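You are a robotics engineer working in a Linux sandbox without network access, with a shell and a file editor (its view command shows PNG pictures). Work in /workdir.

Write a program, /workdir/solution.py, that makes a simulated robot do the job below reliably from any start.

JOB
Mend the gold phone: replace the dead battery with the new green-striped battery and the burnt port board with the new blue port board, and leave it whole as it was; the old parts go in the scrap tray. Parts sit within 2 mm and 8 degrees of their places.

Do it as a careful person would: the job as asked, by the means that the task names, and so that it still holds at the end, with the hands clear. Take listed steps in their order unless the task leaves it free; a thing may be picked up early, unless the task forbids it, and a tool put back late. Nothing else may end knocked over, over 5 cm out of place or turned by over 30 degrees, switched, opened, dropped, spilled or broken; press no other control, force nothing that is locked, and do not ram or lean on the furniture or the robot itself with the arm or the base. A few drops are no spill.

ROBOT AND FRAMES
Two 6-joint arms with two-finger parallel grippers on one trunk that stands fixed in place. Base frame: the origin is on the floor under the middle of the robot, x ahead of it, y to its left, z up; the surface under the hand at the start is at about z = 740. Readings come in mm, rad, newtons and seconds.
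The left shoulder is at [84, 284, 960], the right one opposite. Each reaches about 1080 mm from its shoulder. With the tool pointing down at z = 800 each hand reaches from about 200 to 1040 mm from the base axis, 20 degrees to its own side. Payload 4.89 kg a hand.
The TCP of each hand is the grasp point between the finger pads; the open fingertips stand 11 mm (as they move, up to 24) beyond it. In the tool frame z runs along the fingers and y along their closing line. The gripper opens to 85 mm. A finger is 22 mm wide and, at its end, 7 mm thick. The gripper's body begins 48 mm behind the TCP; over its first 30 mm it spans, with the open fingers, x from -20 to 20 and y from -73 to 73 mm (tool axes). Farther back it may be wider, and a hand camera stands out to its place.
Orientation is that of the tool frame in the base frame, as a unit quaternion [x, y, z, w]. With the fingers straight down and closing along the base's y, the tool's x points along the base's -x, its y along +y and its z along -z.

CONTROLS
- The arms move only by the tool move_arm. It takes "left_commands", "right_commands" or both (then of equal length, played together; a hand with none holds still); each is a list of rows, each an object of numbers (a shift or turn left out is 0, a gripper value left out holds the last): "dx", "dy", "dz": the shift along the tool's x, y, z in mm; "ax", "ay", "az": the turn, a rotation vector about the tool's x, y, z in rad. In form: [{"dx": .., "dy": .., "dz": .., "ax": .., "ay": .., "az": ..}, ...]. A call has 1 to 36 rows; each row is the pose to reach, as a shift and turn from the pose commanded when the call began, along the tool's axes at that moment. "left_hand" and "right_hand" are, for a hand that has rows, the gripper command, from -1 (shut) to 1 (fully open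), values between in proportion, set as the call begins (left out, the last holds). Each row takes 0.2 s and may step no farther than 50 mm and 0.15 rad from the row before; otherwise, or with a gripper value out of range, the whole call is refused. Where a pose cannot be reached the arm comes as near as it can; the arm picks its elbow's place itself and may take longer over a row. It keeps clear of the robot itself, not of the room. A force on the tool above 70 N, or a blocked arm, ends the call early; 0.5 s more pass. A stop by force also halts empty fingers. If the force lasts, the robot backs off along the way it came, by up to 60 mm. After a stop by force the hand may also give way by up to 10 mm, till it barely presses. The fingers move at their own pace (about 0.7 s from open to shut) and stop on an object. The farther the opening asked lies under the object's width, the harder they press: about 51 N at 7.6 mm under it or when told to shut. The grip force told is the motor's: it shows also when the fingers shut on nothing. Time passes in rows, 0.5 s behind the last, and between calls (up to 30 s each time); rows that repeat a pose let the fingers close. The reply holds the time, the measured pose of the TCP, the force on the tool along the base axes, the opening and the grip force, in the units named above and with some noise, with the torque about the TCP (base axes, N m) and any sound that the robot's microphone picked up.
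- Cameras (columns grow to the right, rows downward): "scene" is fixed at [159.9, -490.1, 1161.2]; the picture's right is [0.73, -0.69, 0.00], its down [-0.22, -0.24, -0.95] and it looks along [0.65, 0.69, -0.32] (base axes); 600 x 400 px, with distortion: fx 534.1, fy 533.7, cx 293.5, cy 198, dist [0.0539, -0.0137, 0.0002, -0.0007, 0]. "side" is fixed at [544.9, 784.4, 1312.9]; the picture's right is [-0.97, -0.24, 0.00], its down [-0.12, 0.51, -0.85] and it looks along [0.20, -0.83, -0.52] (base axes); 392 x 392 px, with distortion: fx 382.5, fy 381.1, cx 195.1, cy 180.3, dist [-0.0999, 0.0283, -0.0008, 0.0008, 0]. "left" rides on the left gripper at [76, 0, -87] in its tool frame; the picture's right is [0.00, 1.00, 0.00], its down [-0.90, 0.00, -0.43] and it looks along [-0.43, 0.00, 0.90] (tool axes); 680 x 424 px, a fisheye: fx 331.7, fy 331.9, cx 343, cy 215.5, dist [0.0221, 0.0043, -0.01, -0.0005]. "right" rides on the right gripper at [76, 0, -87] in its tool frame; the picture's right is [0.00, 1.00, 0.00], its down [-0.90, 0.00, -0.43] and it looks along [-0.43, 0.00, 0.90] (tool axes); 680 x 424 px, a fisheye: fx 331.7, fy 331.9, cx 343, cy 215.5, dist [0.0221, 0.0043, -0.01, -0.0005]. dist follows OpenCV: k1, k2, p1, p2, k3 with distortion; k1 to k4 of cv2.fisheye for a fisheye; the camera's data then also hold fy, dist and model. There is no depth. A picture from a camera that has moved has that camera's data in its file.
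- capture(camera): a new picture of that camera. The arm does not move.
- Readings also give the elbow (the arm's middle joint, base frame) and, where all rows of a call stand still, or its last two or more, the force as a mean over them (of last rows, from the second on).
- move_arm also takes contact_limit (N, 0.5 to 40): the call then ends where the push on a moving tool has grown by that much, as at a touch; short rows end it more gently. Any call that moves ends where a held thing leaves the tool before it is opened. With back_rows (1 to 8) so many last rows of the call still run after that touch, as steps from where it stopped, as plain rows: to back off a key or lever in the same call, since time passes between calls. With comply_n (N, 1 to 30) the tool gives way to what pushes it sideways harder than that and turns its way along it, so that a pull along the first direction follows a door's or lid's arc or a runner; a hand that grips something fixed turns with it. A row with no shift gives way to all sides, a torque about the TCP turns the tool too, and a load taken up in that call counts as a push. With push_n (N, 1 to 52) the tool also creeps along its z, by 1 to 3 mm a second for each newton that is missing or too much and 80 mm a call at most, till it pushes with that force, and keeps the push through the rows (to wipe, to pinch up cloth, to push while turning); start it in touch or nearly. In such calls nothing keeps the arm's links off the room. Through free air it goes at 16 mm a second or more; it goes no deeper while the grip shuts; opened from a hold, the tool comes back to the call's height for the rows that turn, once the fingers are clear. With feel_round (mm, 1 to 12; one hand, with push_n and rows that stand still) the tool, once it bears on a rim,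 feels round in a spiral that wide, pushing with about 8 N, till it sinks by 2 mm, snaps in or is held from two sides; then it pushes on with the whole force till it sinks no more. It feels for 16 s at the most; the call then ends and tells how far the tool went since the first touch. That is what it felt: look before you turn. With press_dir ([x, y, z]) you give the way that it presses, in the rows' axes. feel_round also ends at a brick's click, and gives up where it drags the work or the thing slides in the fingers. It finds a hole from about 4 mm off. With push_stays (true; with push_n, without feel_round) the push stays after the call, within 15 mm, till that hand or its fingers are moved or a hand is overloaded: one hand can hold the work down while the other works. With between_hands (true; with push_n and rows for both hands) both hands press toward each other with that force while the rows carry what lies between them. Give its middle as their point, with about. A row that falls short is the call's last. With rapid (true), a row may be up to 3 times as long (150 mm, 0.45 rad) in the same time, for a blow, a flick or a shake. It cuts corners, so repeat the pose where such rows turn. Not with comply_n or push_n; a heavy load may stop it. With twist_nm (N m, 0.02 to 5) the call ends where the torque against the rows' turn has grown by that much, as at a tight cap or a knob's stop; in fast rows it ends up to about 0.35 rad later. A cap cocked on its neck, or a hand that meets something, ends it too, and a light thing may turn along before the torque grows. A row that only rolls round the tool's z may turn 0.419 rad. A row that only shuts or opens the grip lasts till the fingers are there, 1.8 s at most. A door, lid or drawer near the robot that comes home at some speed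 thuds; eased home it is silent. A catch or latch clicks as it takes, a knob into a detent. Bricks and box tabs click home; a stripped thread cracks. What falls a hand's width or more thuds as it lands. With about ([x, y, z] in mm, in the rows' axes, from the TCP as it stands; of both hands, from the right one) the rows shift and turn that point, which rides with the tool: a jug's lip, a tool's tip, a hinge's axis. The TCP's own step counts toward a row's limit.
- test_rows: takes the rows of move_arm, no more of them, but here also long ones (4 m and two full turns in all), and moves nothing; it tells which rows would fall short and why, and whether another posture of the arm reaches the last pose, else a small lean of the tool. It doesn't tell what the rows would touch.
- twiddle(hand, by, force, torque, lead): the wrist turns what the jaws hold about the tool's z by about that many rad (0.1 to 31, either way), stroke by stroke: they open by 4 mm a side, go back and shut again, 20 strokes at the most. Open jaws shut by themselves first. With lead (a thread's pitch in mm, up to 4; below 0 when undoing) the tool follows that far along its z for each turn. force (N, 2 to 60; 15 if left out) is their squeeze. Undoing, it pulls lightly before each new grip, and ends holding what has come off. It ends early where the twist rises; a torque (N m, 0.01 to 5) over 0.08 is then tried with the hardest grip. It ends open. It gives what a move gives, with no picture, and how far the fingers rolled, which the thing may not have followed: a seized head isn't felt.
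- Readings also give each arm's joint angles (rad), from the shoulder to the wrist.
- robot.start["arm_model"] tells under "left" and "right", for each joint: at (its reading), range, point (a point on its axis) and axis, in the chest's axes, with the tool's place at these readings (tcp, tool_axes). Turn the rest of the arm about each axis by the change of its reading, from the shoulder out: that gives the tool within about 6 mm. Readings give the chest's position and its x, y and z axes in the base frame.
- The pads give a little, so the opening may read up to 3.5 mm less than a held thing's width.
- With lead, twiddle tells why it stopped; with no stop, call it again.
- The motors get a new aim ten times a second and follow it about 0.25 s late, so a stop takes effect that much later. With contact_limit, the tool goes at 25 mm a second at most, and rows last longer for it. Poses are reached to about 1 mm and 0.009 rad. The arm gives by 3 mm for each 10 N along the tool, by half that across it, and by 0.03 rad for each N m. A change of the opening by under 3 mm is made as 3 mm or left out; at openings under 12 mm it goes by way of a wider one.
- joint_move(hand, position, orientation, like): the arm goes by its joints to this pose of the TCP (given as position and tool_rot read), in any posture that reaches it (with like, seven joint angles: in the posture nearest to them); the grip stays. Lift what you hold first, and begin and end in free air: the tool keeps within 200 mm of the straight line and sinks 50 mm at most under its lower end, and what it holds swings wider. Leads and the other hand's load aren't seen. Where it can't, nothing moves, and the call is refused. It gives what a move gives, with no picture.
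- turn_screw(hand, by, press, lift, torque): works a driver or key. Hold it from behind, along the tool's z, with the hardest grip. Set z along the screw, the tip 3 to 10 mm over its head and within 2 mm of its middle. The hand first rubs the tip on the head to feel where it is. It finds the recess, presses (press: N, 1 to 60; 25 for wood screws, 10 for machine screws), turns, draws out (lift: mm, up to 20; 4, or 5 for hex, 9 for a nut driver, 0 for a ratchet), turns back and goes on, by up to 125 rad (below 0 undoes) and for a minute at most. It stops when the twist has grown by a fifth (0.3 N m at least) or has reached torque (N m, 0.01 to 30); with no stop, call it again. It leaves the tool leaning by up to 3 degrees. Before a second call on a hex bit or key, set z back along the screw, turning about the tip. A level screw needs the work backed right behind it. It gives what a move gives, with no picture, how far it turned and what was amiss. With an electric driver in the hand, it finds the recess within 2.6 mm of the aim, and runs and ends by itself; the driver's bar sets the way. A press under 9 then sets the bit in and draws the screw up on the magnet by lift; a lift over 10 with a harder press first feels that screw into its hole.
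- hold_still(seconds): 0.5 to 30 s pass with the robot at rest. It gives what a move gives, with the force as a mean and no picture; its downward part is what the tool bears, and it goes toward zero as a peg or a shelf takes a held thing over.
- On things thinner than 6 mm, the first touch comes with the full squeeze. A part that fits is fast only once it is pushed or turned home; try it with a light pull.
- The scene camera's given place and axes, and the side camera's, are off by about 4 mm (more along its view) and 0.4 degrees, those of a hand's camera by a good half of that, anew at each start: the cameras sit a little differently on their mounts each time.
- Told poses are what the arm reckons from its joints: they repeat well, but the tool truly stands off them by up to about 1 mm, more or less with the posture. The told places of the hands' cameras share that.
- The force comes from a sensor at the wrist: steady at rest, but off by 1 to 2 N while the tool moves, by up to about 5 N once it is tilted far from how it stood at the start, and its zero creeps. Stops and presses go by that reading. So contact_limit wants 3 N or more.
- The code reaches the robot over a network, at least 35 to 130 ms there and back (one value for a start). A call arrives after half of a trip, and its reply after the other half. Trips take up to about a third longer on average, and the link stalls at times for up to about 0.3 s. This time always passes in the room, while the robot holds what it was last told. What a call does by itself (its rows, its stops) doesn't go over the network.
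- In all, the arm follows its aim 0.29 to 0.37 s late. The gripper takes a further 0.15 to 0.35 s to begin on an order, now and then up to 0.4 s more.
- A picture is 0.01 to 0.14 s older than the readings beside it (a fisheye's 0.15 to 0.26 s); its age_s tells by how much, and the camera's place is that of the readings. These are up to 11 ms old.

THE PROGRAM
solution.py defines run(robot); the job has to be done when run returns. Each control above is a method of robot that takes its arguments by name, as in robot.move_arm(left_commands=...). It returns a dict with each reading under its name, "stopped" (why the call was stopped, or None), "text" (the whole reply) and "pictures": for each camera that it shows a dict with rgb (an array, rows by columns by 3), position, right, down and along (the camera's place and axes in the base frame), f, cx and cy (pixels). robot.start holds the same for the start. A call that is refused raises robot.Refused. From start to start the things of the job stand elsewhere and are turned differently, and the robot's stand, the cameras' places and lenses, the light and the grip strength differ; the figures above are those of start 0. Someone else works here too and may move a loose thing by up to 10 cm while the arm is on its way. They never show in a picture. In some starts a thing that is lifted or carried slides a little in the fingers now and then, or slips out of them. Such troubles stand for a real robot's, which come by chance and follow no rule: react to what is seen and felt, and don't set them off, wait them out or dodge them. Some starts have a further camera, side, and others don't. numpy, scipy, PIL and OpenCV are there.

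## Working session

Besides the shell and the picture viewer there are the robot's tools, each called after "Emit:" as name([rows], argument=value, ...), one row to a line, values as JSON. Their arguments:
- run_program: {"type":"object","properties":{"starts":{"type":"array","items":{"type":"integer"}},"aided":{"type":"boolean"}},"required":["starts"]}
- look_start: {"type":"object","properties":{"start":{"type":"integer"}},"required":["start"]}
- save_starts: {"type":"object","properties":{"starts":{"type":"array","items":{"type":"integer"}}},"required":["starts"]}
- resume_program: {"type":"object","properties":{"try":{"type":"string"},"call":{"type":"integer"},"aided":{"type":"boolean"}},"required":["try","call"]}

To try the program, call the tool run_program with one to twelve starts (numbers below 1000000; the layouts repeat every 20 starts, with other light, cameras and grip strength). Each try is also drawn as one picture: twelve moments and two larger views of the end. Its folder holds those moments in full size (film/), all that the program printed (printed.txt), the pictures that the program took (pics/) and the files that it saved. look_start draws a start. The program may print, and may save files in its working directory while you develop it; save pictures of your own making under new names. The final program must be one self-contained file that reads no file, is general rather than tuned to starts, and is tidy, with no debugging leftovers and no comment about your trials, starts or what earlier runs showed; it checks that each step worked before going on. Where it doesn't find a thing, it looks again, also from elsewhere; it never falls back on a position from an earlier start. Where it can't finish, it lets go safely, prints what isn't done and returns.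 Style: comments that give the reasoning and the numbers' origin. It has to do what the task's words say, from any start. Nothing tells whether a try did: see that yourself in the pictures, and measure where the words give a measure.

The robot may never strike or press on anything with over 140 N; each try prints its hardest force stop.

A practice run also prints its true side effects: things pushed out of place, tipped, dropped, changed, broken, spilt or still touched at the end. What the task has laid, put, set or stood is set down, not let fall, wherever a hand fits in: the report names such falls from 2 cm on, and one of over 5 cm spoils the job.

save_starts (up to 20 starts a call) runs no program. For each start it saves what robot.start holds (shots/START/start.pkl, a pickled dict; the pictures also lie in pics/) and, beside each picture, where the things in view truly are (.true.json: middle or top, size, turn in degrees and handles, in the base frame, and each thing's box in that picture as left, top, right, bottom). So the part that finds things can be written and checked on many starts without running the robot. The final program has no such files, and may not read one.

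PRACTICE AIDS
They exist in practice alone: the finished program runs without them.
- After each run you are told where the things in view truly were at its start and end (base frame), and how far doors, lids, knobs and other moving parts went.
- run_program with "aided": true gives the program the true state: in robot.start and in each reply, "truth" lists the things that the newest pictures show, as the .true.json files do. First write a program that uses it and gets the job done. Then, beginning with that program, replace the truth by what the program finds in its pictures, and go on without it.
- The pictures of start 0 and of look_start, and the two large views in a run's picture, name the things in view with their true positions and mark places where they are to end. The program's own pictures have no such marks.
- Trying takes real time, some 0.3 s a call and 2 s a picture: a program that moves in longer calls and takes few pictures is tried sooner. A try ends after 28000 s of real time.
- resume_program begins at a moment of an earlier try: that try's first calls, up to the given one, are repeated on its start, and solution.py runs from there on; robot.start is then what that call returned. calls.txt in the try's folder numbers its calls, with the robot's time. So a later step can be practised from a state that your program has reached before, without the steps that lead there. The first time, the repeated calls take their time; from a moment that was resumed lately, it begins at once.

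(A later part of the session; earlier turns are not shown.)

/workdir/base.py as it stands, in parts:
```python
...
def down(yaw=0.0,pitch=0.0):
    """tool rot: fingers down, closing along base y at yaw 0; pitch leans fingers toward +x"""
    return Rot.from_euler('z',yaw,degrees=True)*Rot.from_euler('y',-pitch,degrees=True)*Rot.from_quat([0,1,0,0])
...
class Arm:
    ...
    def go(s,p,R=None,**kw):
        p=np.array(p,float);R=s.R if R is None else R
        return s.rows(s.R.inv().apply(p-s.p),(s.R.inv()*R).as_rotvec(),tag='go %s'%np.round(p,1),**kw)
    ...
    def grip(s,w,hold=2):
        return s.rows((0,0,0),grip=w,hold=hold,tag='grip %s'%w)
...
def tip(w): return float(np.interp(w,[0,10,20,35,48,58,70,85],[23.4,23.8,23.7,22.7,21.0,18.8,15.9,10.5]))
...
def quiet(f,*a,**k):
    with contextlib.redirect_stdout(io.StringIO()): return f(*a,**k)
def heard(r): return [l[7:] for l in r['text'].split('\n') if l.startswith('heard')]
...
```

View /workdir/tmp/m.png

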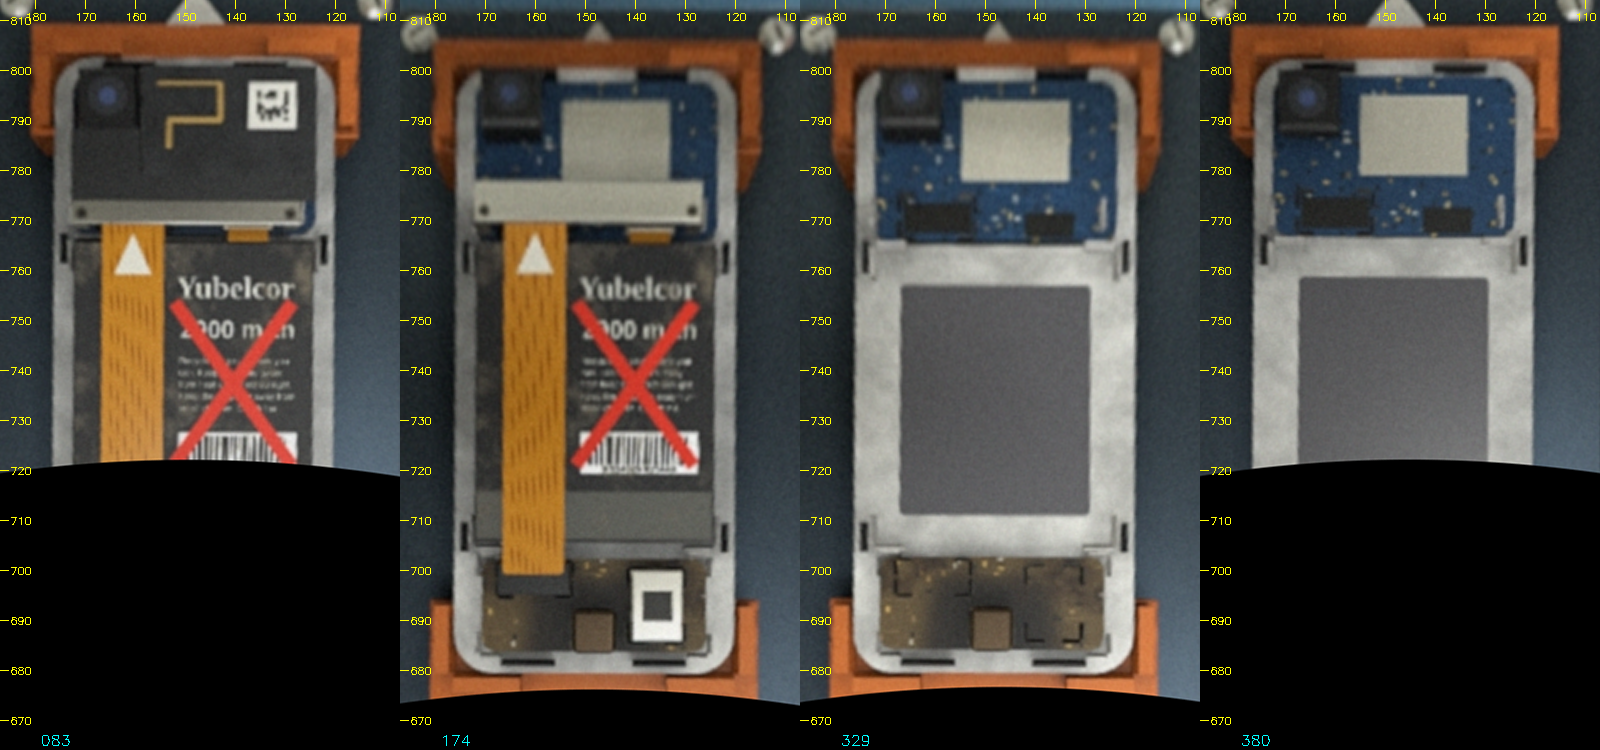

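View /workdir/tmp/m2.png

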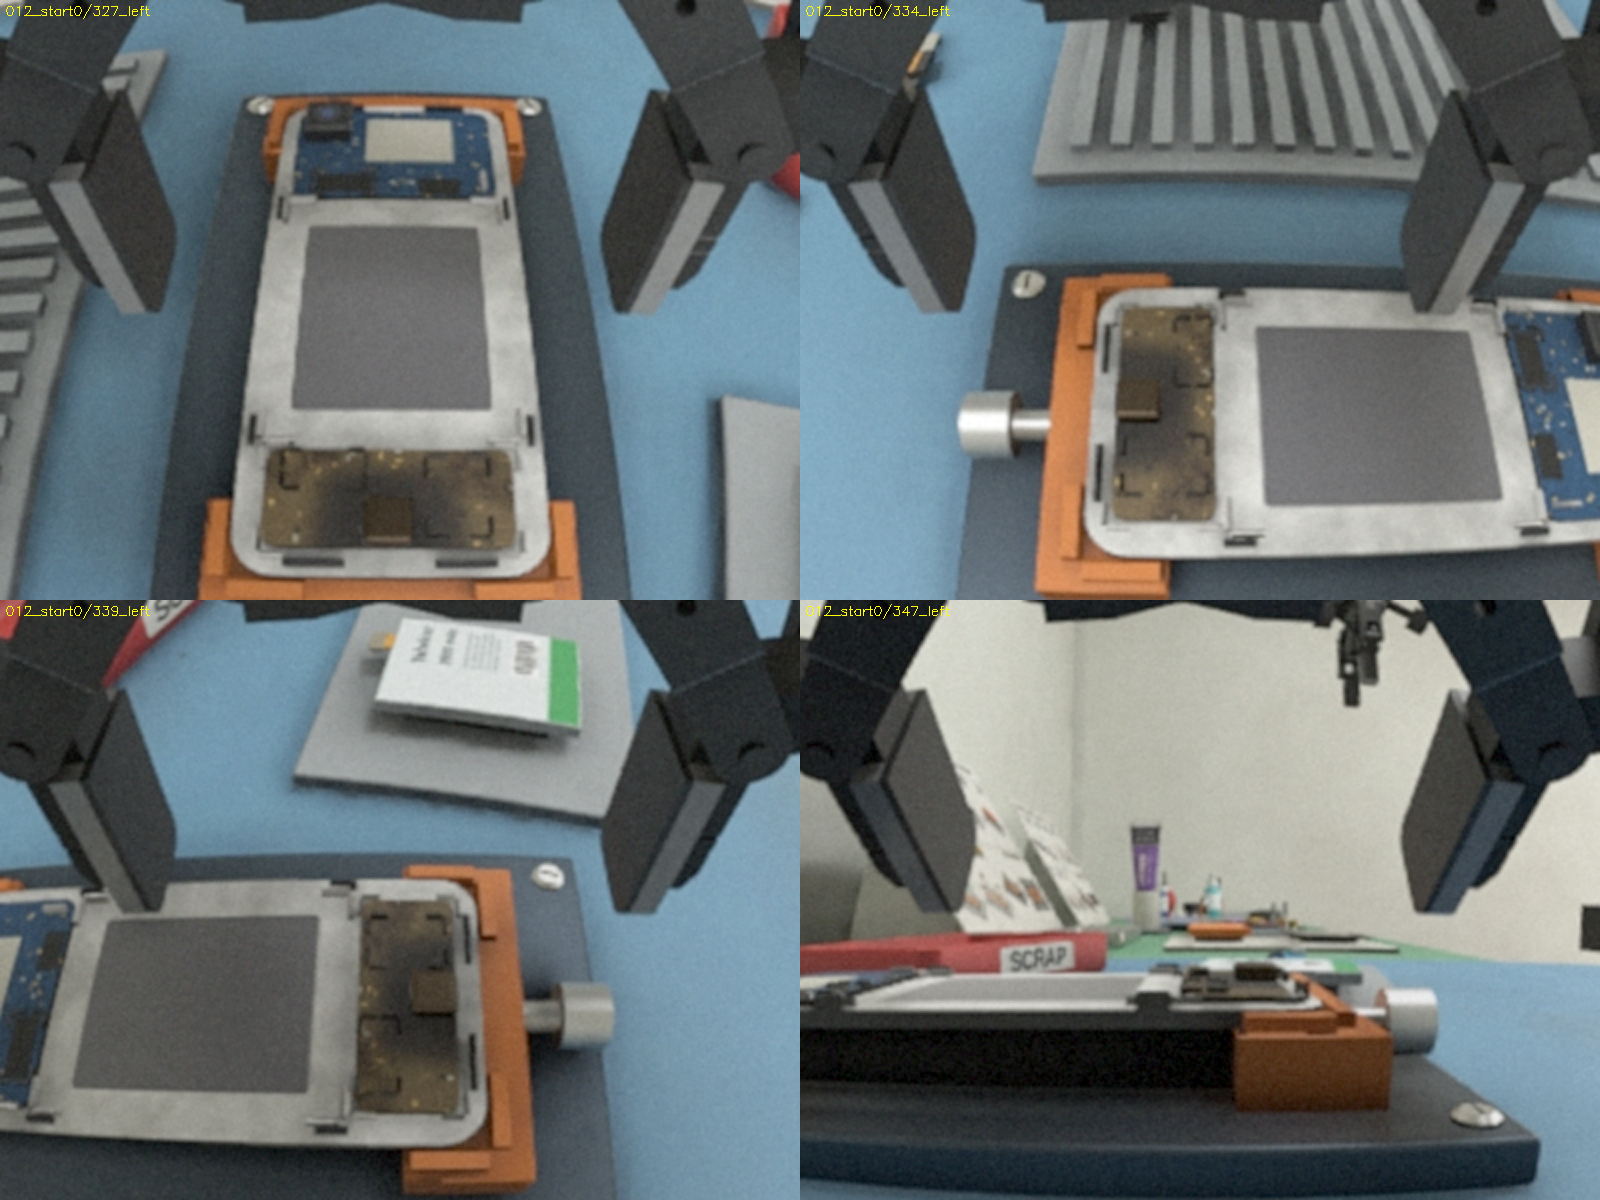

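```bash
cd /workdir && cat runs/013_start0/printed.txt | cut -c1-220 | head -50; echo; cat runs/014_start0/printed.txt | cut -c1-200 | head -120; tail -40 runs/015_start0/calls.txt | cut -c1-250
```

```text
l go [700. 147. 820.] -> [699.8, 146.9, 819.8] F [-0.7, 0.2, -0.1] T [-0.04, -0.11, 0.01] w 85.2 0.1 stop False t 405.9
l go [686. 147. 810.] -> [685.7, 147.0, 810.2] F [0.1, -0.3, 0.2] T [0.04, 0.0, 0.03] w 14.4 0.0 stop False t 407.9
l go [686.  147.  793.4] -> [686.1, 146.8, 793.2] F [-0.4, -0.4, 0.6] T [0.06, -0.07, 0.02] w 14.4 0.0 stop False t 409.1
l go [686.  147.  789.4] -> [686.0, 147.0, 789.5] F [-1.0, -0.3, 1.3] T [0.03, -0.06, 0.03] w 14.4 0.2 stop False t 410.2
l go [686.  147.  789.4] -> [686.2, 147.0, 789.5] F [-0.7, -0.1, 0.5] T [0.0, -0.1, 0.03] w 14.4 0.1 stop False t 411.4
l grip 1 -> [686.2, 147.0, 789.6] F [-0.7, 0.0, 1.0] T [0.0, -0.09, 0.03] w 8.8 51.2 stop False t 413.6
l by [0, 0, 1.5] -> [686.0, 146.9, 791.2] F [-0.7, -0.2, 0.5] T [0.02, -0.11, 0.02] w 8.8 51.1 stop False t 414.7
l by [0, 0, 1.5] -> [686.3, 147.0, 792.3] F [-0.5, -0.2, 0.5] T [0.02, -0.09, 0.02] w 8.8 50.5 stop False t 415.6
l by [0, 0, 1.5] -> [686.4, 147.0, 794.6] F [-0.8, 0.1, -0.1] T [-0.03, -0.11, 0.0] w 8.8 50.7 stop False t 416.6
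l by [0, 0, 30] -> [686.4, 147.0, 824.3] F [-0.8, -0.1, -0.3] T [-0.01, -0.13, 0.0] w 8.8 50.8 stop False t 417.5
l go [790. -50. 820.] -> [790.3, -50.5, 817.9] F [-0.3, 0.0, 0.1] T [-0.02, -0.06, 0.02] w 8.8 50.0 stop False t 419.7
l go [790. -50. 774.] -> [790.1, -49.4, 774.4] F [-1.3, -0.3, 1.9] T [0.01, -0.04, 0.02] w 0.0 41.0 stop False t 420.8
l by [0, 0, -10] -> [790.2, -49.4, 774.4] F [-1.7, 0.2, 3.1] T [0.02, -0.07, 0.02] w 0.0 41.3 stop True t 421.4
   >> stopped in row 1 (left hand): the held thing left the tool; the commanded pose is now the measured one
l grip 16 -> [790.2, -49.5, 774.7] F [-0.6, -0.2, 1.2] T [-0.01, -0.11, 0.0] w 16.1 0.0 stop False t 423.3
l by [0, 0, 50] -> [790.1, -49.3, 824.3] F [-0.5, 0.1, -0.5] T [-0.02, -0.09, 0.0] w 16.1 0.0 stop False t 424.5
l go [739. 147. 820.] -> [739.3, 147.1, 820.6] F [-0.4, 0.0, 0.4] T [-0.01, -0.08, 0.01] w 85.2 0.2 stop False t 426.5
l go [729. 147. 790.] -> [728.9, 147.3, 789.2] F [-0.5, -0.1, 0.6] T [0.0, -0.09, 0.02] w 85.2 0.0 stop False t 427.7
l go [774. 147. 790.] -> [773.5, 146.9, 790.2] F [-1.2, 0.2, 0.2] T [-0.04, -0.18, 0.01] w 85.2 0.1 stop False t 429.1
l go [819. 147. 790.] -> [819.3, 147.6, 789.8] F [-0.7, 0.0, 0.1] T [-0.02, -0.11, 0.01] w 85.2 0.0 stop False t 430.6
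l go [694. 167. 790.] -> [694.5, 166.8, 789.5] F [0.0, 0.1, 0.0] T [-0.01, -0.02, -0.01] w 85.2 0.1 stop False t 434.2
l go [779. 167. 790.] -> [778.6, 167.4, 789.9] F [-0.9, 0.2, 0.7] T [-0.05, -0.13, 0.01] w 85.2 0.0 stop False t 435.9
l go [739. 147. 820.] -> [738.8, 146.3, 820.1] F [-0.3, 0.3, -0.1] T [-0.04, -0.04, 0.01] w 85.2 0.0 stop False t 439.3
l go [694. 127. 790.] -> [694.6, 126.9, 790.1] F [-0.3, 0.4, 0.6] T [-0.06, -0.04, 0.01] w 85.2 0.0 stop False t 442.9
l go [779. 127. 790.] -> [778.7, 127.4, 789.5] F [-0.8, 0.3, 0.4] T [-0.07, -0.11, 0.03] w 85.2 0.0 stop False t 444.5
l go [739. 147. 820.] -> [739.4, 146.8, 820.4] F [0.0, -0.1, 0.3] T [0.0, -0.02, 0.0] w 85.2 0.1 stop False t 448.0
l go [690. 147. 800.] -> [689.9, 147.1, 800.0] F [-0.2, 0.2, 0.4] T [-0.03, -0.03, 0.01] w 85.2 0.1 stop False t 449.3
P [0. 0. 0.] cmd [0. 0. 0.] err [ 0.1  0.  -0.1] [0.002, 1.0, 0.0, -0.001]
P [0. 0. 0.] cmd [0. 0. 0.] err [0.1 0.  0. ] [0.002, 1.0, 0.0, -0.001]
P [0. 0. 0.] cmd [0. 0. 0.] err [0.1 0.  0. ] [0.002, 1.0, 0.0, -0.001]
P [0.3 0.  0. ] cmd [0.3 0.  0. ] err [-0.2  0.   0. ] [0.002, 1.0, 0.0, -0.001]
P [0.3 0.  0. ] cmd [0.6 0.  0. ] err [-0.5  0.  -0.1] [0.002, 1.0, 0.0, -0.001]
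P [0.3 0.  0. ] cmd [0.9 0.  0. ] err [-0.8  0.   0. ] [0.002, 1.0, 0.0, -0.001]
P [0.3 0.  0. ] cmd [1.2 0.  0. ] err [ 0.   0.1 -0.1] [0.002, 1.0, 0.0, -0.001]
P [0.3 0.  0. ] cmd [1.5 0.  0. ] err [-0.3  0.   0. ] [0.002, 1.0, 0.0, -0.001]
P [-0.3  0.   0. ] cmd [1.2 0.  0. ] err [-0.1  0.   0. ] [0.002, 1.0, 0.0, -0.001]
P [-0.3  0.   0. ] cmd [0.9 0.  0. ] err [0.2 0.  0. ] [0.002, 1.0, 0.0, -0.001]
P [-0.3  0.   0. ] cmd [0.6 0.  0. ] err [0.5 0.  0. ] [0.002, 1.0, 0.0, -0.001]
P [-0.3  0.   0. ] cmd [0.3 0.  0. ] err [-0.4 -0.1  0.2] [0.002, 1.0, 0.0, 0.0]
P [-0.3  0.   0. ] cmd [-0.  0.  0.] err [0. 0. 0.] [0.002, 1.0, 0.0, -0.001]
P [-0.3  0.   0. ] cmd [-0.3  0.   0. ] err [0.3 0.  0.1] [0.002, 1.0, 0.0, -0.001]
P [0.  0.3 0. ] cmd [-0.3  0.3  0. ] err [ 0.3 -0.3  0.1] [0.002, 1.0, 0.0, -0.001]
P [0.  0.3 0. ] cmd [-0.3  0.6  0. ] err [-0.3  0.1  0.2] [0.002, 1.0, 0.0, 0.0]
P [0.  0.3 0. ] cmd [-0.3  0.9  0. ] err [-0.4 -0.2  0.1] [0.002, 1.0, 0.0, -0.001]
P [0.  0.3 0. ] cmd [-0.3  1.2  0. ] err [-0.4 -0.5  0.1] [0.002, 1.0, 0.0, -0.001]
P [0.  0.3 0. ] cmd [-0.3  1.5  0. ] err [0.1 0.2 0.2] [0.002, 1.0, 0.0, -0.001]
P [ 0.  -0.3  0. ] cmd [-0.3  1.2  0. ] err [0.2 0.4 0.2] [0.002, 1.0, 0.0, -0.001]
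P [ 0.  -0.3  0. ] cmd [-0.3  0.9  0. ] err [-0.3 -0.2  0.2] [0.002, 1.0, 0.0, 0.0]
P [ 0.  -0.3  0. ] cmd [-0.3  0.6  0. ] err [-0.3  0.1  0.2] [0.002, 1.0, 0.0, -0.001]
P [ 0.  -0.3  0. ] cmd [-0.3  0.3  0. ] err [-0.3  0.4  0.2] [0.002, 1.0, 0.0, -0.001]

speaker gripped [689.7 146.5 787.7] 46.0 [] [-1.3 -2.6  0.2]
 pull -6.4
   (0, 0) above [ 0.2 -0.2  2.8] at [ 0.1 -0.2  1.2] F [-0.2  0.1  0.3] 46.0 []
   (0.6, 0) above [ 1.5 -0.2  3.4] at [0.8 0.  3.3] F [ 0.3 -0.4 -0.1] 46.0 []
   (1.2, 0) above [1.4 0.4 3.4] at [0.4 0.5 2.3] F [-2.8 -0.7  0.1] 46.0 []
   (1.8, 0) above [0.9 0.  2.7] at [0.7 0.  1.1] F [-1.2 -0.1  0.2] 46.0 []
   (-0.6, 0) above [-0.4  0.2  3.2] at [-0.1  0.5  1.1] F [ 0.1 -0.5  0.6] 46.0 []
   (-1.2, 0) above [-0.4 -0.1  3. ] at [-0.2 -0.2  1.2] F [0.6 0.6 1.1] 46.0 []
   (-1.8, 0) above [-2.  -0.5  3.5] at [-0.8 -0.4  2.7] F [ 2.2  1.1 -0.3] 46.0 []
   (0, 0.6) above [-0.2  0.4  2.9] at [-0.1  0.4  1.2] F [-0.2 -0.5  0.6] 46.0 []
   (0, 1.2) above [-0.2  0.7  3. ] at [0.  0.8 1.1] F [-0.1 -0.3  0.9] 46.0 []
   (0, -0.6) above [ 0.  -0.8  3.4] at [ 0.2 -0.3  1.1] F [-0.4  0.2  0.5] 46.0 []
   (0, -1.2) above [ 0.2 -0.4  3.4] at [-0.3 -0.3  1.2] F [ 0.5 -0.4  0.7] 46.0 []
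   (0, 0) above [ 0.3 -0.2  3.1] at [0.  0.  1.2] F [ 0.4 -0.2  0.6] 46.0 []
   press [0.1 0.  1.1] [ 0.3 -0.3  2.2] []
   press [0.2 0.  1. ] [0.  0.  4.3] []
   press [0.3 0.  0.9] [-0.5  0.1  6.4] []
   press [0.4 0.  0.7] [-1.2  0.5  8.5] []
   press [ 0.1  0.2 -0.2] [-3.4  0.9  9.9] ['snap']
 pull -13.6
guard gripped [784.6 146.8 787.1] 48.0 [] [ 0.7 -0.5  0.1]
 pull -16.6
   (0, 0) above [ 0.3 -0.5  2.5] at [ 0.3 -0.3  1.4] F [-0.5 -0.5  1.3] 48.0 []
   (0.6, 0) above [ 0.7 -0.1  2.8] at [0.5 0.  1.4] F [-0.5 -0.2  0.4] 48.0 []
   (1.2, 0) above [ 1.  -0.9  4.3] at [ 0.8 -0.7  4.1] F [-0.2 -0.5  0.4] 48.0 []
   (1.8, 0) above [ 1.7 -0.1  5. ] at [ 1.6 -0.1  4.9] F [-0.4 -0.3  0.6] 48.0 []
   (-0.6, 0) above [-0.2  0.   2.5] at [-0.1  0.   1.5] F [ 0.  -1.   0.5] 48.0 []
   (-1.2, 0) above [-1.  -0.5  3.4] at [-0.3 -0.4  3. ] F [ 0.6  0.  -0.5] 48.0 []
   (-1.8, 0) above [-1.8 -0.2  5. ] at [-1.9 -0.2  5. ] F [0.3 0.  0.3] 48.0 []
   (0, 0.6) above [0.2 0.5 3.9] at [0.  0.3 1.2] F [ 0.1 -0.4  0.9] 48.0 []
   (0, 1.2) above [-0.1  0.9  4.6] at [0.  0.3 1.3] F [ 0.5 -0.5  0.6] 48.0 []
   (0, -0.6) above [ 0.4 -0.4  2.8] at [ 0.6 -0.7  1.4] F [-0.2  0.   0.2] 48.0 []
   (0, -1.2) above [-0.1 -0.6  3.3] at [ 0.  -0.5  2.4] F [ 0.4  0.8 -0.2] 48.0 []
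   (0, 0) above [0.  0.2 3.3] at [0. 0. 1.] F [-0.2 -0.1  0.5] 48.0 []
   press [ 0.1 -0.1  1. ] [-0.2 -0.1  2.4] []
   press [ 0.1 -0.1  1. ] [-0.6  0.   4.3] []
   press [ 0.3 -0.1  0.9] [-1.   0.3  6. ] []
   press [ 0.5 -0.2  0.9] [-1.3  0.4  8.1] []
   press [ 0.5 -0.2  0.9] [-0.5 -1.   9.8] []
   press [0.5 0.  0.8] [-2.7  0.4 12.2] []
   press [0.5 0.  0.8] [-1.7 -0.8 13.6] []
   press [0.5 0.  0.8] [-2.  -0.6 15.7] []
   press [0.5 0.  0.8] [-2.7 -0.4 17.5] []
   press [0.5 0.  0.8] [-3.3 -0.4 19.6] []
   press [0.5 0.  0.7] [-4.1  0.  21.6] []
   press [0.5 0.  0.7] [-4.5  0.2 23.5] []
 pull -0.5
retainer gripped [778.1 148.3 787.3] 44.9 [] [ 1.5  2.2 -0.2]
 pull -2.3
   (0, 0) above [-0.5 -0.3  2.9] at [-0.1 -0.3  1.2] F [-0.4  0.   1.2] 44.9 []
   (0.6, 0) above [ 1.1 -0.3  3.6] at [ 0.3 -0.1  1.1] F [-0.3  0.   1.6] 44.9 []
   (1.2, 0) above [0.6 0.1 3. ] at [0.4 0.  1. ] F [-0.3 -0.3  1.1] 44.9 []
   (1.8, 0) above [2.2 0.2 3. ] at [2.1 0.1 1. ] F [-0.4 -0.6  1.2] 44.9 []
   (-0.6, 0) above [-0.3 -0.1  2.5] at [-0.4 -0.2  1.3] F [-0.7 -0.1  1.6] 44.9 []
   (-1.2, 0) above [-0.5  0.1  3.6] at [-0.3 -0.1  1.2] F [-0.3  0.1  1.6] 44.9 []
   (-1.8, 0) above [-2.2  0.4  3.3] at [-2.2  0.2  1.3] F [-0.5  0.   1.1] 44.9 []
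   (0, 0.6) above [0.2 0.2 3.7] at [0.  0.1 1.3] F [-1.  -0.1  1.4] 44.9 []
   (0, 1.2) above [-0.3  0.7  3.8] at [-0.3  0.4  1.3] F [-0.5 -0.3  0.9] 44.9 []
   (0, -0.6) above [ 0.2 -0.5  3.6] at [ 0.2 -0.2  1.4] F [-0.7 -0.1  1.5] 44.9 []
   (0, -1.2) above [-0.3 -1.3  3.8] at [ 0.  -0.5  1.4] F [-0.5 -0.2  1.4] 44.9 []
   (0, 0) above [0.4 0.1 3.7] at [0.3 0.1 1.1] F [-0.4 -0.4  1.4] 44.9 []
   press [0.3 0.1 1. ] [-0.1 -0.5  2.6] []
   press [0.3 0.  0.9] [-0.2 -0.2  4.6] []
   press [ 0.  -0.1  0.1] [-2.1  0.   5.2] ['snap']
 pull -10.8
ribbon gripped [732.7 164.2 778.6] 80.8 [] [-0.8 -0.1  3.1]
 pull -4.7
   (0, 0) above [ 0.6 -0.7  3.2] at [ 0.7 -0.6  3.1] F [-0.6  0.1  1.2] 76.8 []
   (0.6, 0) above [ 0.6 -0.7  3. ] at [ 0.8 -0.6  2.9] F [-0.3 -0.3  1.9] 76.8 []
   (1.2, 0) above [ 1.1 -0.2  3.3] at [ 1.2 -0.3  3. ] F [-0.7  0.1  1.1] 76.8 []
   (1.8, 0) above [1.8 0.2 3.3] at [1.8 0.2 3.1] F [-0.4  0.3  1.7] 76.8 []
   (-0.6, 0) above [-1.   0.1  3.2] at [-1.1  0.1  3. ] F [-0.6 -0.3  0.9] 76.8 []
   (-1.2, 0) above [-0.3 -0.6  3.1] at [-0.5 -0.6  3.1] F [-0.8 -0.1  1. ] 76.8 []
   (-1.8, 0) above [-1.6  0.2  3.4] at [-1.7  0.1  2.9] F [-1.   0.1  1.7] 76.8 []
   (0, 0.6) above [0.1 0.2 3.4] at [0.  0.2 3.1] F [-1.  -0.1  1.6] 76.8 []
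   (0, 1.2) above [-0.2  1.4  3.4] at [-0.2  1.3  3.3] F [-0.7  0.2  1.3] 76.8 []
   (0, -0.6) above [-0.3  0.1  3.3] at [-0.3  0.   3. ] F [-0.3  0.   0.9] 76.8 []
   (0, -1.2) above [ 0.1 -1.1  3.2] at [ 0.3 -1.1  3. ] F [-0.3  0.   1.6] 76.8 []
   (0, 0) above [ 0.  -0.1  3.4] at [0.  0.  3.3] F [-0.8  0.3  1.3] 76.8 []
   press [0.  0.  3.2] [-0.5  0.7  2.7] []
   press [0.1 0.  3. ] [-0.8  0.6  4.9] []
   press [ 0.1 -0.3  2.8] [-1.4  1.   6.7] []
   press [ 0.2 -0.7  3. ] [-0.3 -0.6  9.6] []
   press [ 0.1 -0.5  4. ] [-0.5 -0.7 12.9] []
   press [ 0.3 -0.5  3.8] [-0.9 -0.3 14.8] []
   press [ 0.2 -0.5  3.7] [-0.7  1.5 17. ] []
   press [ 0.2 -0.5  3.7] [-0.6  1.4 16.9] []
   press [ 0.2 -0.5  3.6] [-0.6  1.7 18.9] []
   press [ 0.4 -0.5  3.5] [-0.9  1.6 21. ] []
   press [ 0.9 -0.4  3. ] [-1.1  2.1 23.1] []
   press [ 1.1 -0.4  2.9] [-1.9  2.3 25.2] []
 pull 0
battery gripped [734.8 147.1 786.2] 48.0 [] [-0.2 -0.3  1.5]
 pull -4.6
   (0, 0) above [-0.4 -0.4  2.7] at [-0.6 -0.3 -0.2] F [-0.1  0.   1.2] 48.0 []
   (0.6, 0) above [ 0.3 -0.1  3.1] at [ 0.4 -0.1  0.5] F [-0.6  0.8  0.7] 48.0 []
   (1.2, 0) above [1.5 0.  3.4] at [1.5 0.1 1.6] F [-0.8 -0.1  0.3] 48.0 []
   (1.8, 0) above [2.  0.6 2.7] at [1.8 0.2 2. ] F [-0.1  0.4  1.2] 48.0 []
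   (-0.6, 0) above [-0.5  0.8  2.9] at [-0.5  0.   0.4] F [-0.1 -0.5  0.1] 48.0 []
   (-1.2, 0) above [-1.   0.4  2.9] at [-0.3  0.   0. ] F [0.4 0.  0.5] 48.0 []
   (-1.8, 0) above [-0.9 -0.7  2.7] at [-0.5 -0.6  0.5] F [0.8 0.6 1.2] 48.0 []
   (0, 0.6) above [0.2 0.4 2.9] at [ 0.  -0.1  0.6] F [-0.1  0.   0.6] 48.0 []
   (0, 1.2) above [0.2 1.4 2.7] at [0.  1.  1.7] F [-0.7 -0.3  0.9] 48.0 []
   (0, -0.6) above [-0.3 -0.4  3. ] at [-0.3 -0.4  0.3] F [0.1 0.2 0.7] 47.5 []
   (0, -1.2) above [ 0.2 -0.9  3.7] at [ 0.3 -0.8  0.5] F [-0.5  0.7  0.6] 47.5 []
   (0, 0) above [-0.6  0.1  3.3] at [-0.5 -0.1  0.3] F [-0.4  0.5  0.8] 47.5 []
motor gripped [691.2 130.2 789.3] 13.9 [] [0.  0.2 0.6]
 pull -0.6
   (0, 0) above [ 0.  -0.1  3.1] at [-0.1  0.  -0.2] F [-0.4  0.4  0.5] 13.9 []
   (0.6, 0) above [0.9 0.6 3. ] at [0.8 0.5 0.2] F [-0.3 -0.2  0.8] 13.9 []
   (1.2, 0) above [ 1.3 -0.4  3.2] at [ 1.1 -0.3  0.2] F [-0.4  0.6  0.7] 13.9 []
   (1.8, 0) above [1.9 0.4 3.4] at [1.7 0.5 0.1] F [-0.6  0.1  0.3] 13.9 []
   (-0.6, 0) above [-0.3 -0.5  2.4] at [-0.2 -0.4  0.1] F [-0.4  0.6  0.8] 13.9 []
   (-1.2, 0) above [-1.6 -0.4  3.3] at [-1.4 -0.2  0.1] F [-0.3  0.1  1.1] 13.9 []
   (-1.8, 0) above [-1.9  0.4  3.1] at [-2.   0.5 -0.1] F [-0.9  0.3  1.2] 13.9 []
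   (0, 0.6) above [0.  0.2 3.3] at [0.1 0.6 0.3] F [-0.9  0.   1. ] 13.9 []
   (0, 1.2) above [-0.1  1.1  2.8] at [-0.1  1.1  2.4] F [-0.5  0.3  0.5] 13.9 []
   (0, -0.6) above [ 0.3 -0.3  2.5] at [ 0.3 -0.5  0.1] F [-0.2  0.4  0.6] 13.9 []
   (0, -1.2) above [ 0.5 -1.4  2.9] at [ 0.3 -1.4  0.7] F [-0.4  0.2  0.6] 13.9 []
   (0, 0) above [-0.2  0.5  3.2] at [-0.2  0.4  0.1] F [-0.3  0.1  1. ] 13.9 []
392 577.9 s move_arm
393 580.7 s move_arm
394 582.2 s move_arm
395 583.1 s move_arm
396 587.0 s move_arm
397 588.8 s move_arm
398 589.7 s move_arm
399 591.3 s move_arm
400 592.4 s move_arm
401 594.6 s move_arm
402 597.0 s move_arm
403 597.9 s move_arm
404 601.8 s move_arm
405 603.6 s move_arm
406 604.5 s move_arm
407 606.1 s move_arm
408 607.2 s move_arm
409 609.8 s move_arm
410 610.7 s move_arm
411 612.9 s move_arm
412 613.8 s move_arm
413 617.5 s move_arm
414 619.0 s move_arm
415 619.9 s move_arm
416 621.5 s move_arm
417 622.6 s move_arm
418 625.4 s move_arm
419 627.3 s move_arm
420 628.9 s move_arm
421 632.3 s move_arm
422 634.0 s move_arm
423 635.0 s move_arm
424 636.5 s move_arm
425 637.7 s move_arm
426 640.1 s move_arm
427 641.7 s move_arm
428 643.9 s move_arm
429 644.8 s move_arm
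430 648.2 s move_arm
431 649.8 s move_arm
```

```bash
cd /workdir && cat > main.py <<'EOF'
def truth(L,name):
    r=L.r.capture(camera='left'); t=r['truth']; t=t['things'] if isinstance(t,dict) else t
    for x in t:
        if name in x['name']: print('      truth',x['name'],x.get('centre'),x.get('yaw'),x.get('tilt'),x.get('foot_top_z'))
def trial(L,x,y,yaw,tz,w0,w1,mode,pic=False):
    quiet(L.go,[L.p[0],L.p[1],800]);quiet(L.go,[x,y,800],down(yaw,0),grip=30,hold=2);quiet(L.grip,w0)
    quiet(L.go,[x,y,tz+23.8+3],down(yaw,0),hold=1)
    if mode=='probe': quiet(L.by,[0,0,-5],step=.5,contact_limit=3)
    else: quiet(L.go,[x,y,tz+23.8],down(yaw,0),step=1,hold=1)
    p=L.p.copy();print(mode,yaw,'at',p,'tip',round(p[2]-23.8,2),'w',L.w,L.F)
    r=L.grip(w1,hold=4)
    if pic or L.w<7.9 or abs(L.p[2]-p[2])>.6: truth(L,'burnt')
    quiet(L.grip,16)
def run(robot):
    L=Arm(robot,'left')
    for x in (682,684.5,687):
        for mode in ('probe','free'):
            for k in range(2):
                trial(L,x,147,0,765.9,15,1,mode)
EOF
cat base.py main.py > solution.py
```

```text
(no output)
```

Emit:
resume_program(try="012_start0", call=304, aided=true)

```text
start 0: the program ran to its end; ended at 546 s after 91 calls; force stops 0; side effects: none; picture: runs/016_start0/film.png
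truly, at the start (base frame, mm): green-striped battery middle [670.0, 27.0, 755.0], turned -100.0 degrees; blue port board middle [650.0, -64.0, 755.0], turned -100.0 degrees; phone mid frame middle [739.0, 147.0, 765.0], turned -90.0 degrees; gold back shell middle [739.0, 147.0, 767.0], turned -90.0 degrees; scrap top [825.0, -62.0, 744.0], turned -112.0 degrees; rubber press pad middle [677.0, -382.0, 757.0], turned -90.0 degrees; ribbed rest middle [759.0, 347.0, 745.0], turned -90.0 degrees; new display middle [572.0, -382.0, 753.0], turned 180.0 degrees; display rest middle [622.0, -382.0, 746.0], turned -90.0 degrees; spares rest middle [658.0, -19.0, 746.0], turned -100.0 degrees; yellow sim card middle [681.0, 575.0, 753.0], turned -90.0 degrees; coin motor middle [754.0, 567.0, 755.0], turned -90.0 degrees; scrap tray middle [825.0, -62.0, 752.0], turned -112.0 degrees; white torch module middle [754.0, 619.0, 755.0], turned -90.0 degrees; steel board shield middle [831.0, 575.0, 755.0], turned -90.0 degrees; ringer speaker middle [681.0, 647.0, 755.0], turned -90.0 degrees
truly, at the end (base frame, mm): green-striped battery middle [670.0, 27.0, 755.0], turned -100.0 degrees; blue port board middle [650.0, -64.0, 755.0], turned -100.0 degrees; steel buzzer motor middle [560.0, 232.0, 742.0], turned -90.0 degrees; phone mid frame middle [739.0, 147.0, 765.0], turned -90.0 degrees; orange ribbon bridge middle [560.0, 296.0, 744.0], turned -90.0 degrees; steel retainer middle [593.0, 300.0, 742.0], turned -91.0 degrees; black board guard middle [819.0, 330.0, 753.0], turned -90.0 degrees; loudspeaker unit middle [680.0, 330.0, 753.0], turned -90.0 degrees; gold back shell middle [759.0, 420.0, 754.0], turned -90.0 degrees; dead battery middle [827.0, -62.0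, 746.0], turned -112.0 degrees; burnt port board middle [690.0, 146.0, 766.0], turned -90.0 degrees; scrap top [825.0, -62.0, 744.0], turned -112.0 degrees; spares rest middle [658.0, -19.0, 746.0], turned -100.0 degrees; ribbed rest middle [759.0, 347.0, 745.0], turned -90.0 degrees; scrap tray middle [825.0, -62.0, 752.0], turned -112.0 degrees; new display middle [572.0, -382.0, 753.0], turned 180.0 degrees
se t 416.3
probe 0 at [681.4 147.  789.3] tip 765.5 w 15.1 [-0.3 -0.2  0.4]
l grip 1 -> [681.4, 146.9, 789.5] F [-0.3, -0.4, 0.4] T [-0.01, -0.05, 0.01] w 8.8 51.1 stop False t 428.5
free 0 at [682.3 146.5 789.3] tip 765.5 w 15.1 [-0.3  0.3  0.6]
l grip 1 -> [682.2, 146.6, 791.1] F [-1.3, 0.1, 4.6] T [-0.02, -0.07, 0.0] w 0.0 41.1 stop False t 440.0
      truth burnt port board [691.0, 146.0, 766.0] -90.0 0 [763.0, 768.0]
free 0 at [682.2 147.  789.4] tip 765.6 w 14.8 [-0.3  0.3  1.3]
l grip 1 -> [682.1, 146.9, 789.5] F [-0.2, -0.2, 0.9] T [-0.11, -0.02, 0.01] w 8.8 50.8 stop False t 451.6
probe 0 at [684.5 145.9 789.3] tip 765.5 w 15.1 [-0.7  0.4  3.1]
l grip 1 -> [684.8, 145.8, 791.0] F [-1.9, 0.1, 8.2] T [-0.02, -0.03, 0.02] w 0.0 40.8 stop False t 463.4
      truth burnt port board [691.0, 147.0, 766.0] -90.0 0 [763.0, 768.0]
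probe 0 at [684.8 146.3 789.3] tip 765.5 w 14.8 [-0.3  0.   3.3]
l grip 1 -> [684.9, 147.3, 789.5] F [-0.9, 0.6, 5.8] T [-0.02, 0.04, 0.01] w 8.8 50.5 stop False t 475.9
free 0 at [683.8 147.6 790.2] tip 766.4 w 15.1 [ 0.1 -0.2  0.5]
l grip 1 -> [683.8, 147.6, 791.1] F [-1.3, 0.2, 4.6] T [-0.09, 0.01, 0.0] w 0.0 40.8 stop False t 487.3
      truth burnt port board [690.0, 147.0, 766.0] -90.0 0 [763.0, 768.0]
free 0 at [684.6 147.1 789.7] tip 765.9 w 14.8 [-0.6  0.1  0.7]
l grip 1 -> [684.8, 146.9, 791.1] F [-1.5, 0.5, 4.3] T [-0.07, -0.06, 0.0] w 0.0 41.5 stop False t 498.7
      truth burnt port board [691.0, 147.0, 766.0] -90.0 0 [763.0, 768.0]
probe 0 at [687.1 147.5 789.3] tip 765.5 w 14.8 [0.  0.5 1.1]
l grip 1 -> [686.7, 147.5, 791.4] F [0.1, 0.3, 1.6] T [-0.08, -0.03, 0.01] w 0.0 40.3 stop True t 510.5
   >> stopped in row 2 (left hand): the held thing left the tool; the commanded pose is now the measured one
      truth burnt port board [690.0, 147.0, 766.0] -90.0 0 [763.0, 768.0]
probe 0 at [687.3 146.5 789.4] tip 765.6 w 14.8 [0.  0.8 1. ]
l grip 1 -> [687.3, 146.5, 789.5] F [-0.5, 0.7, 1.0] T [-0.11, -0.05, 0.02] w 8.8 51.1 stop False t 522.4
free 0 at [686.8 147.2 789.5] tip 765.7 w 15.1 [-0.4  0.2  0.4]
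l grip 1 -> [686.6, 146.9, 791.1] F [-1.5, 0.2, 4.6] T [-0.01, 0.01, 0.0] w 0.0 41.2 stop False t 533.2
      truth burnt port board [690.0, 147.0, 766.0] -91.0 0 [763.0, 768.0]
free 0 at [687.1 146.7 790.1] tip 766.3 w 14.8 [-0.3  0.4  0.4]
l grip 1 -> [687.2, 146.9, 791.2] F [-1.1, 0.4, 2.6] T [-0.05, -0.04, 0.01] w 0.0 41.2 stop False t 544.8
      truth burnt port board [690.0, 147.0, 766.0] -90.0 0 [763.0, 768.0]
```

```bash
cd /workdir && cat >> base.py <<'EOF'
def truth(L,name):
    r=L.r.capture(camera='left'); t=r['truth']; t=t['things'] if isinstance(t,dict) else t
    for x in t:
        if name in x['name']: print('      truth',x['name'],x.get('centre'),x.get('yaw'),x.get('tilt'),x.get('foot_top_z'))
def corner_off(yaw,pitch,w):
    R=down(yaw,pitch)
    return R.apply([11*np.sign(pitch),0,tip(w)])
def ctrial(L,x,y,yaw,pitch,w0,w1,wexp,z0=768.5,up=0,pre=0):
    R=down(yaw,pitch);o=corner_off(yaw,pitch,w0)
    quiet(L.go,[L.p[0],L.p[1],L.p[2]+10]);quiet(L.go,np.array([x,y,776])-o,R,grip=min(85,w0+10),hold=1);quiet(L.grip,w0,hold=1)
    quiet(L.go,np.array([x,y,z0+1.5])-o,R,hold=1)
    quiet(L.by,[0,0,-8],step=.5,contact_limit=3)
    if up: quiet(L.by,[0,0,up])
    if pre: quiet(L.by,[0,0,-pre/2])
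    p=L.p.copy();w=L.w
    r=quiet(L.grip,w1,hold=3)
    ok=abs(L.w-wexp)<.8 and abs(L.p[2]-p[2])<.8
    print('OK  ' if ok else 'FAIL','yaw',yaw,'pitch',pitch,'corner',np.round(p+o,1),'w',w,'->',w1,':',L.w,'gf',L.last['left_gripper_force'],'d',np.round(L.p-p,1),'F',L.F,heard(r))
    quiet(L.grip,w0,hold=1)
    return ok
EOF
cat > main.py <<'EOF'
def run(robot):
    L=Arm(robot,'left')
    L.go([690,147,810],down(-90,0))
    for pitch,y in ((-6,141.5),(-12,141.5),(-20,143)):
        for k in range(5):
            ctrial(L,684.3,y,-90,pitch,14,1,8)
        truth(L,'burnt')
    L.go([690,147,810],down(0,0))
    for pitch,x in ((-15,689),(-25,688.5),(25,682)):
        for k in range(4):
            ctrial(L,x,147,0,pitch,14,1,8.8)
        truth(L,'burnt')
    for k in range(5):
        ctrial(L,684.5,147,0,0,14,1,8.8,pre=12)
    truth(L,'burnt')
EOF
cat base.py main.py > solution.py
```

```text
(no output)
```

Emit:
resume_program(try="012_start0", call=304, aided=true)

```text
start 0: the program ran to its end; ended at 834 s after 238 calls; force stops 0; side effects: pm frame is still touched; picture: runs/017_start0/film.png
truly, at the start (base frame, mm): green-striped battery middle [670.0, 27.0, 755.0], turned -100.0 degrees; blue port board middle [650.0, -64.0, 755.0], turned -100.0 degrees; phone mid frame middle [739.0, 147.0, 765.0], turned -90.0 degrees; gold back shell middle [739.0, 147.0, 767.0], turned -90.0 degrees; scrap top [825.0, -62.0, 744.0], turned -112.0 degrees; rubber press pad middle [677.0, -382.0, 757.0], turned -90.0 degrees; ribbed rest middle [759.0, 347.0, 745.0], turned -90.0 degrees; new display middle [572.0, -382.0, 753.0], turned 180.0 degrees; display rest middle [622.0, -382.0, 746.0], turned -90.0 degrees; spares rest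 middle [658.0, -19.0, 746.0], turned -100.0 degrees; yellow sim card middle [681.0, 575.0, 753.0], turned -90.0 degrees; coin motor middle [754.0, 567.0, 755.0], turned -90.0 degrees; scrap tray middle [825.0, -62.0, 752.0], turned -112.0 degrees; white torch module middle [754.0, 619.0, 755.0], turned -90.0 degrees; steel board shield middle [831.0, 575.0, 755.0], turned -90.0 degrees; ringer speaker middle [681.0, 647.0, 755.0], turned -90.0 degrees
truly, at the end (base frame, mm): green-striped battery middle [670.0, 27.0, 755.0], turned -100.0 degrees; blue port board middle [650.0, -64.0, 755.0], turned -100.0 degrees; steel buzzer motor middle [560.0, 232.0, 742.0], turned -90.0 degrees; phone mid frame middle [739.0, 147.0, 765.0], turned -90.0 degrees; orange ribbon bridge middle [560.0, 296.0, 744.0], turned -90.0 degrees; steel retainer middle [593.0, 300.0, 742.0], turned -91.0 degrees; black board guard middle [819.0, 330.0, 753.0], turned -90.0 degrees; loudspeaker unit middle [680.0, 330.0, 753.0], turned -90.0 degrees; gold back shell middle [759.0, 420.0, 754.0], turned -90.0 degrees; dead battery middle [827.0, -62.0, 746.0], turned -112.0 degrees; burnt port board middle [690.0, 147.0, 766.0], turned -90.0 degrees; scrap top [825.0, -62.0, 744.0], turned -112.0 degrees; spares rest middle [658.0, -19.0, 746.0], turned -100.0 degrees; ribbed rest middle [759.0, 347.0, 745.0], turned -90.0 degrees; scrap tray middle [825.0, -62.0, 752.0], turned -112.0 degrees; new display middle [572.0, -382.0, 753.0], turned 180.0 degrees
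.2 143.3 763.9] w 13.7 -> 1 : 8.8 gf 50.8 d [0.1 0.  0.2] F [-0.4  0.1 -1.2] []
      truth burnt port board [690.0, 147.0, 766.0] -90.0 0 [763.0, 768.0]
l go [690. 147. 810.] -> [689.4, 146.6, 809.9] F [-0.3, 0.2, 0.0] T [-0.04, -0.04, 0.0] w 13.7 0.0 stop False t 598.6
OK   yaw 0 pitch -15 corner [689.2 147.3 764.3] w 13.7 -> 1 : 8.8 gf 50.6 d [ 0.1 -0.4  0.4] F [ 0.1 -2.2  1.4] []
OK   yaw 0 pitch -15 corner [689.1 147.2 764.6] w 13.7 -> 1 : 8.8 gf 50.6 d [ 0.  -0.1  0.3] F [-0.2 -0.7  1.3] []
OK   yaw 0 pitch -15 corner [688.9 146.9 764. ] w 13.7 -> 1 : 8.8 gf 51.0 d [ 0.1 -0.1  0.4] F [ 0.3 -0.2  1.4] []
OK   yaw 0 pitch -15 corner [689.  147.  764.4] w 13.7 -> 1 : 8.8 gf 50.5 d [0.1 0.  0.4] F [0.  0.1 1.3] []
      truth burnt port board [690.0, 147.0, 766.0] -90.0 0 [763.0, 768.0]
OK   yaw 0 pitch -25 corner [689.1 147.4 764.5] w 13.7 -> 1 : 8.8 gf 50.7 d [ 0.  -0.2  0.1] F [-0.4 -1.3  0.8] []
OK   yaw 0 pitch -25 corner [688.9 147.4 764.6] w 13.7 -> 1 : 8.8 gf 50.8 d [ 0.  -0.3  0.1] F [ 0.3 -0.3  0.1] []
OK   yaw 0 pitch -25 corner [687.5 147.1 764.5] w 13.7 -> 1 : 8.8 gf 51.3 d [ 0.1 -0.2  0.4] F [ 0.3 -0.9  1.7] []
OK   yaw 0 pitch -25 corner [688.4 147.5 764.5] w 13.7 -> 1 : 8.8 gf 22.3 d [ 0.  -0.5  0.1] F [ 0.2 -2.2  0.4] []
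      truth burnt port board [690.0, 147.0, 766.0] -90.0 0 [763.0, 768.0]
FAIL yaw 0 pitch 25 corner [682.5 146.5 764.1] w 13.9 -> 1 : 8.8 gf 50.9 d [-0.1  0.   1.2] F [-1.8 -0.1  3.2] []
OK   yaw 0 pitch 25 corner [682.2 146.1 765. ] w 14.4 -> 1 : 8.8 gf 50.8 d [-0.1  0.   0.2] F [-1.6  0.5  1.3] []
FAIL yaw 0 pitch 25 corner [682.4 147.2 764.1] w 14.4 -> 1 : 8.8 gf 50.5 d [-0.5 -0.6  1.3] F [-2.2 -0.3  3.9] []
OK   yaw 0 pitch 25 corner [682.4 147.1 764.6] w 14.4 -> 1 : 8.8 gf 50.7 d [-0.5  0.   0.5] F [-0.6 -1.3  1.6] []
      truth burnt port board [690.0, 147.0, 766.0] -90.0 0 [763.0, 768.0]
OK   yaw 0 pitch 0 corner [684.6 145.9 765.4] w 13.7 -> 1 : 8.8 gf 21.2 d [0.3 0.4 0.3] F [-3.9  1.4 13.5] []
OK   yaw 0 pitch 0 corner [684.8 147.9 765.3] w 13.7 -> 1 : 8.8 gf 50.7 d [ 0.4 -0.9  0.2] F [-4.2  1.  13.7] []
OK   yaw 0 pitch 0 corner [683.8 146.5 765.3] w 14.4 -> 1 : 8.8 gf 16.7 d [ 0.4 -0.4  0.1] F [-2.9  0.5 14. ] []
OK   yaw 0 pitch 0 corner [684.3 146.5 765.2] w 14.4 -> 1 : 8.8 gf 15.7 d [ 0.2 -0.1  0.2] F [-3.8  1.1 13.8] []
OK   yaw 0 pitch 0 corner [684.1 146.5 765.3] w 13.9 -> 1 : 8.8 gf 51.0 d [ 0.2 -0.3  0.2] F [-4.4  1.2 13.6] []
      truth burnt port board [690.0, 147.0, 766.0] -90.0 0 [763.0, 768.0]
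```

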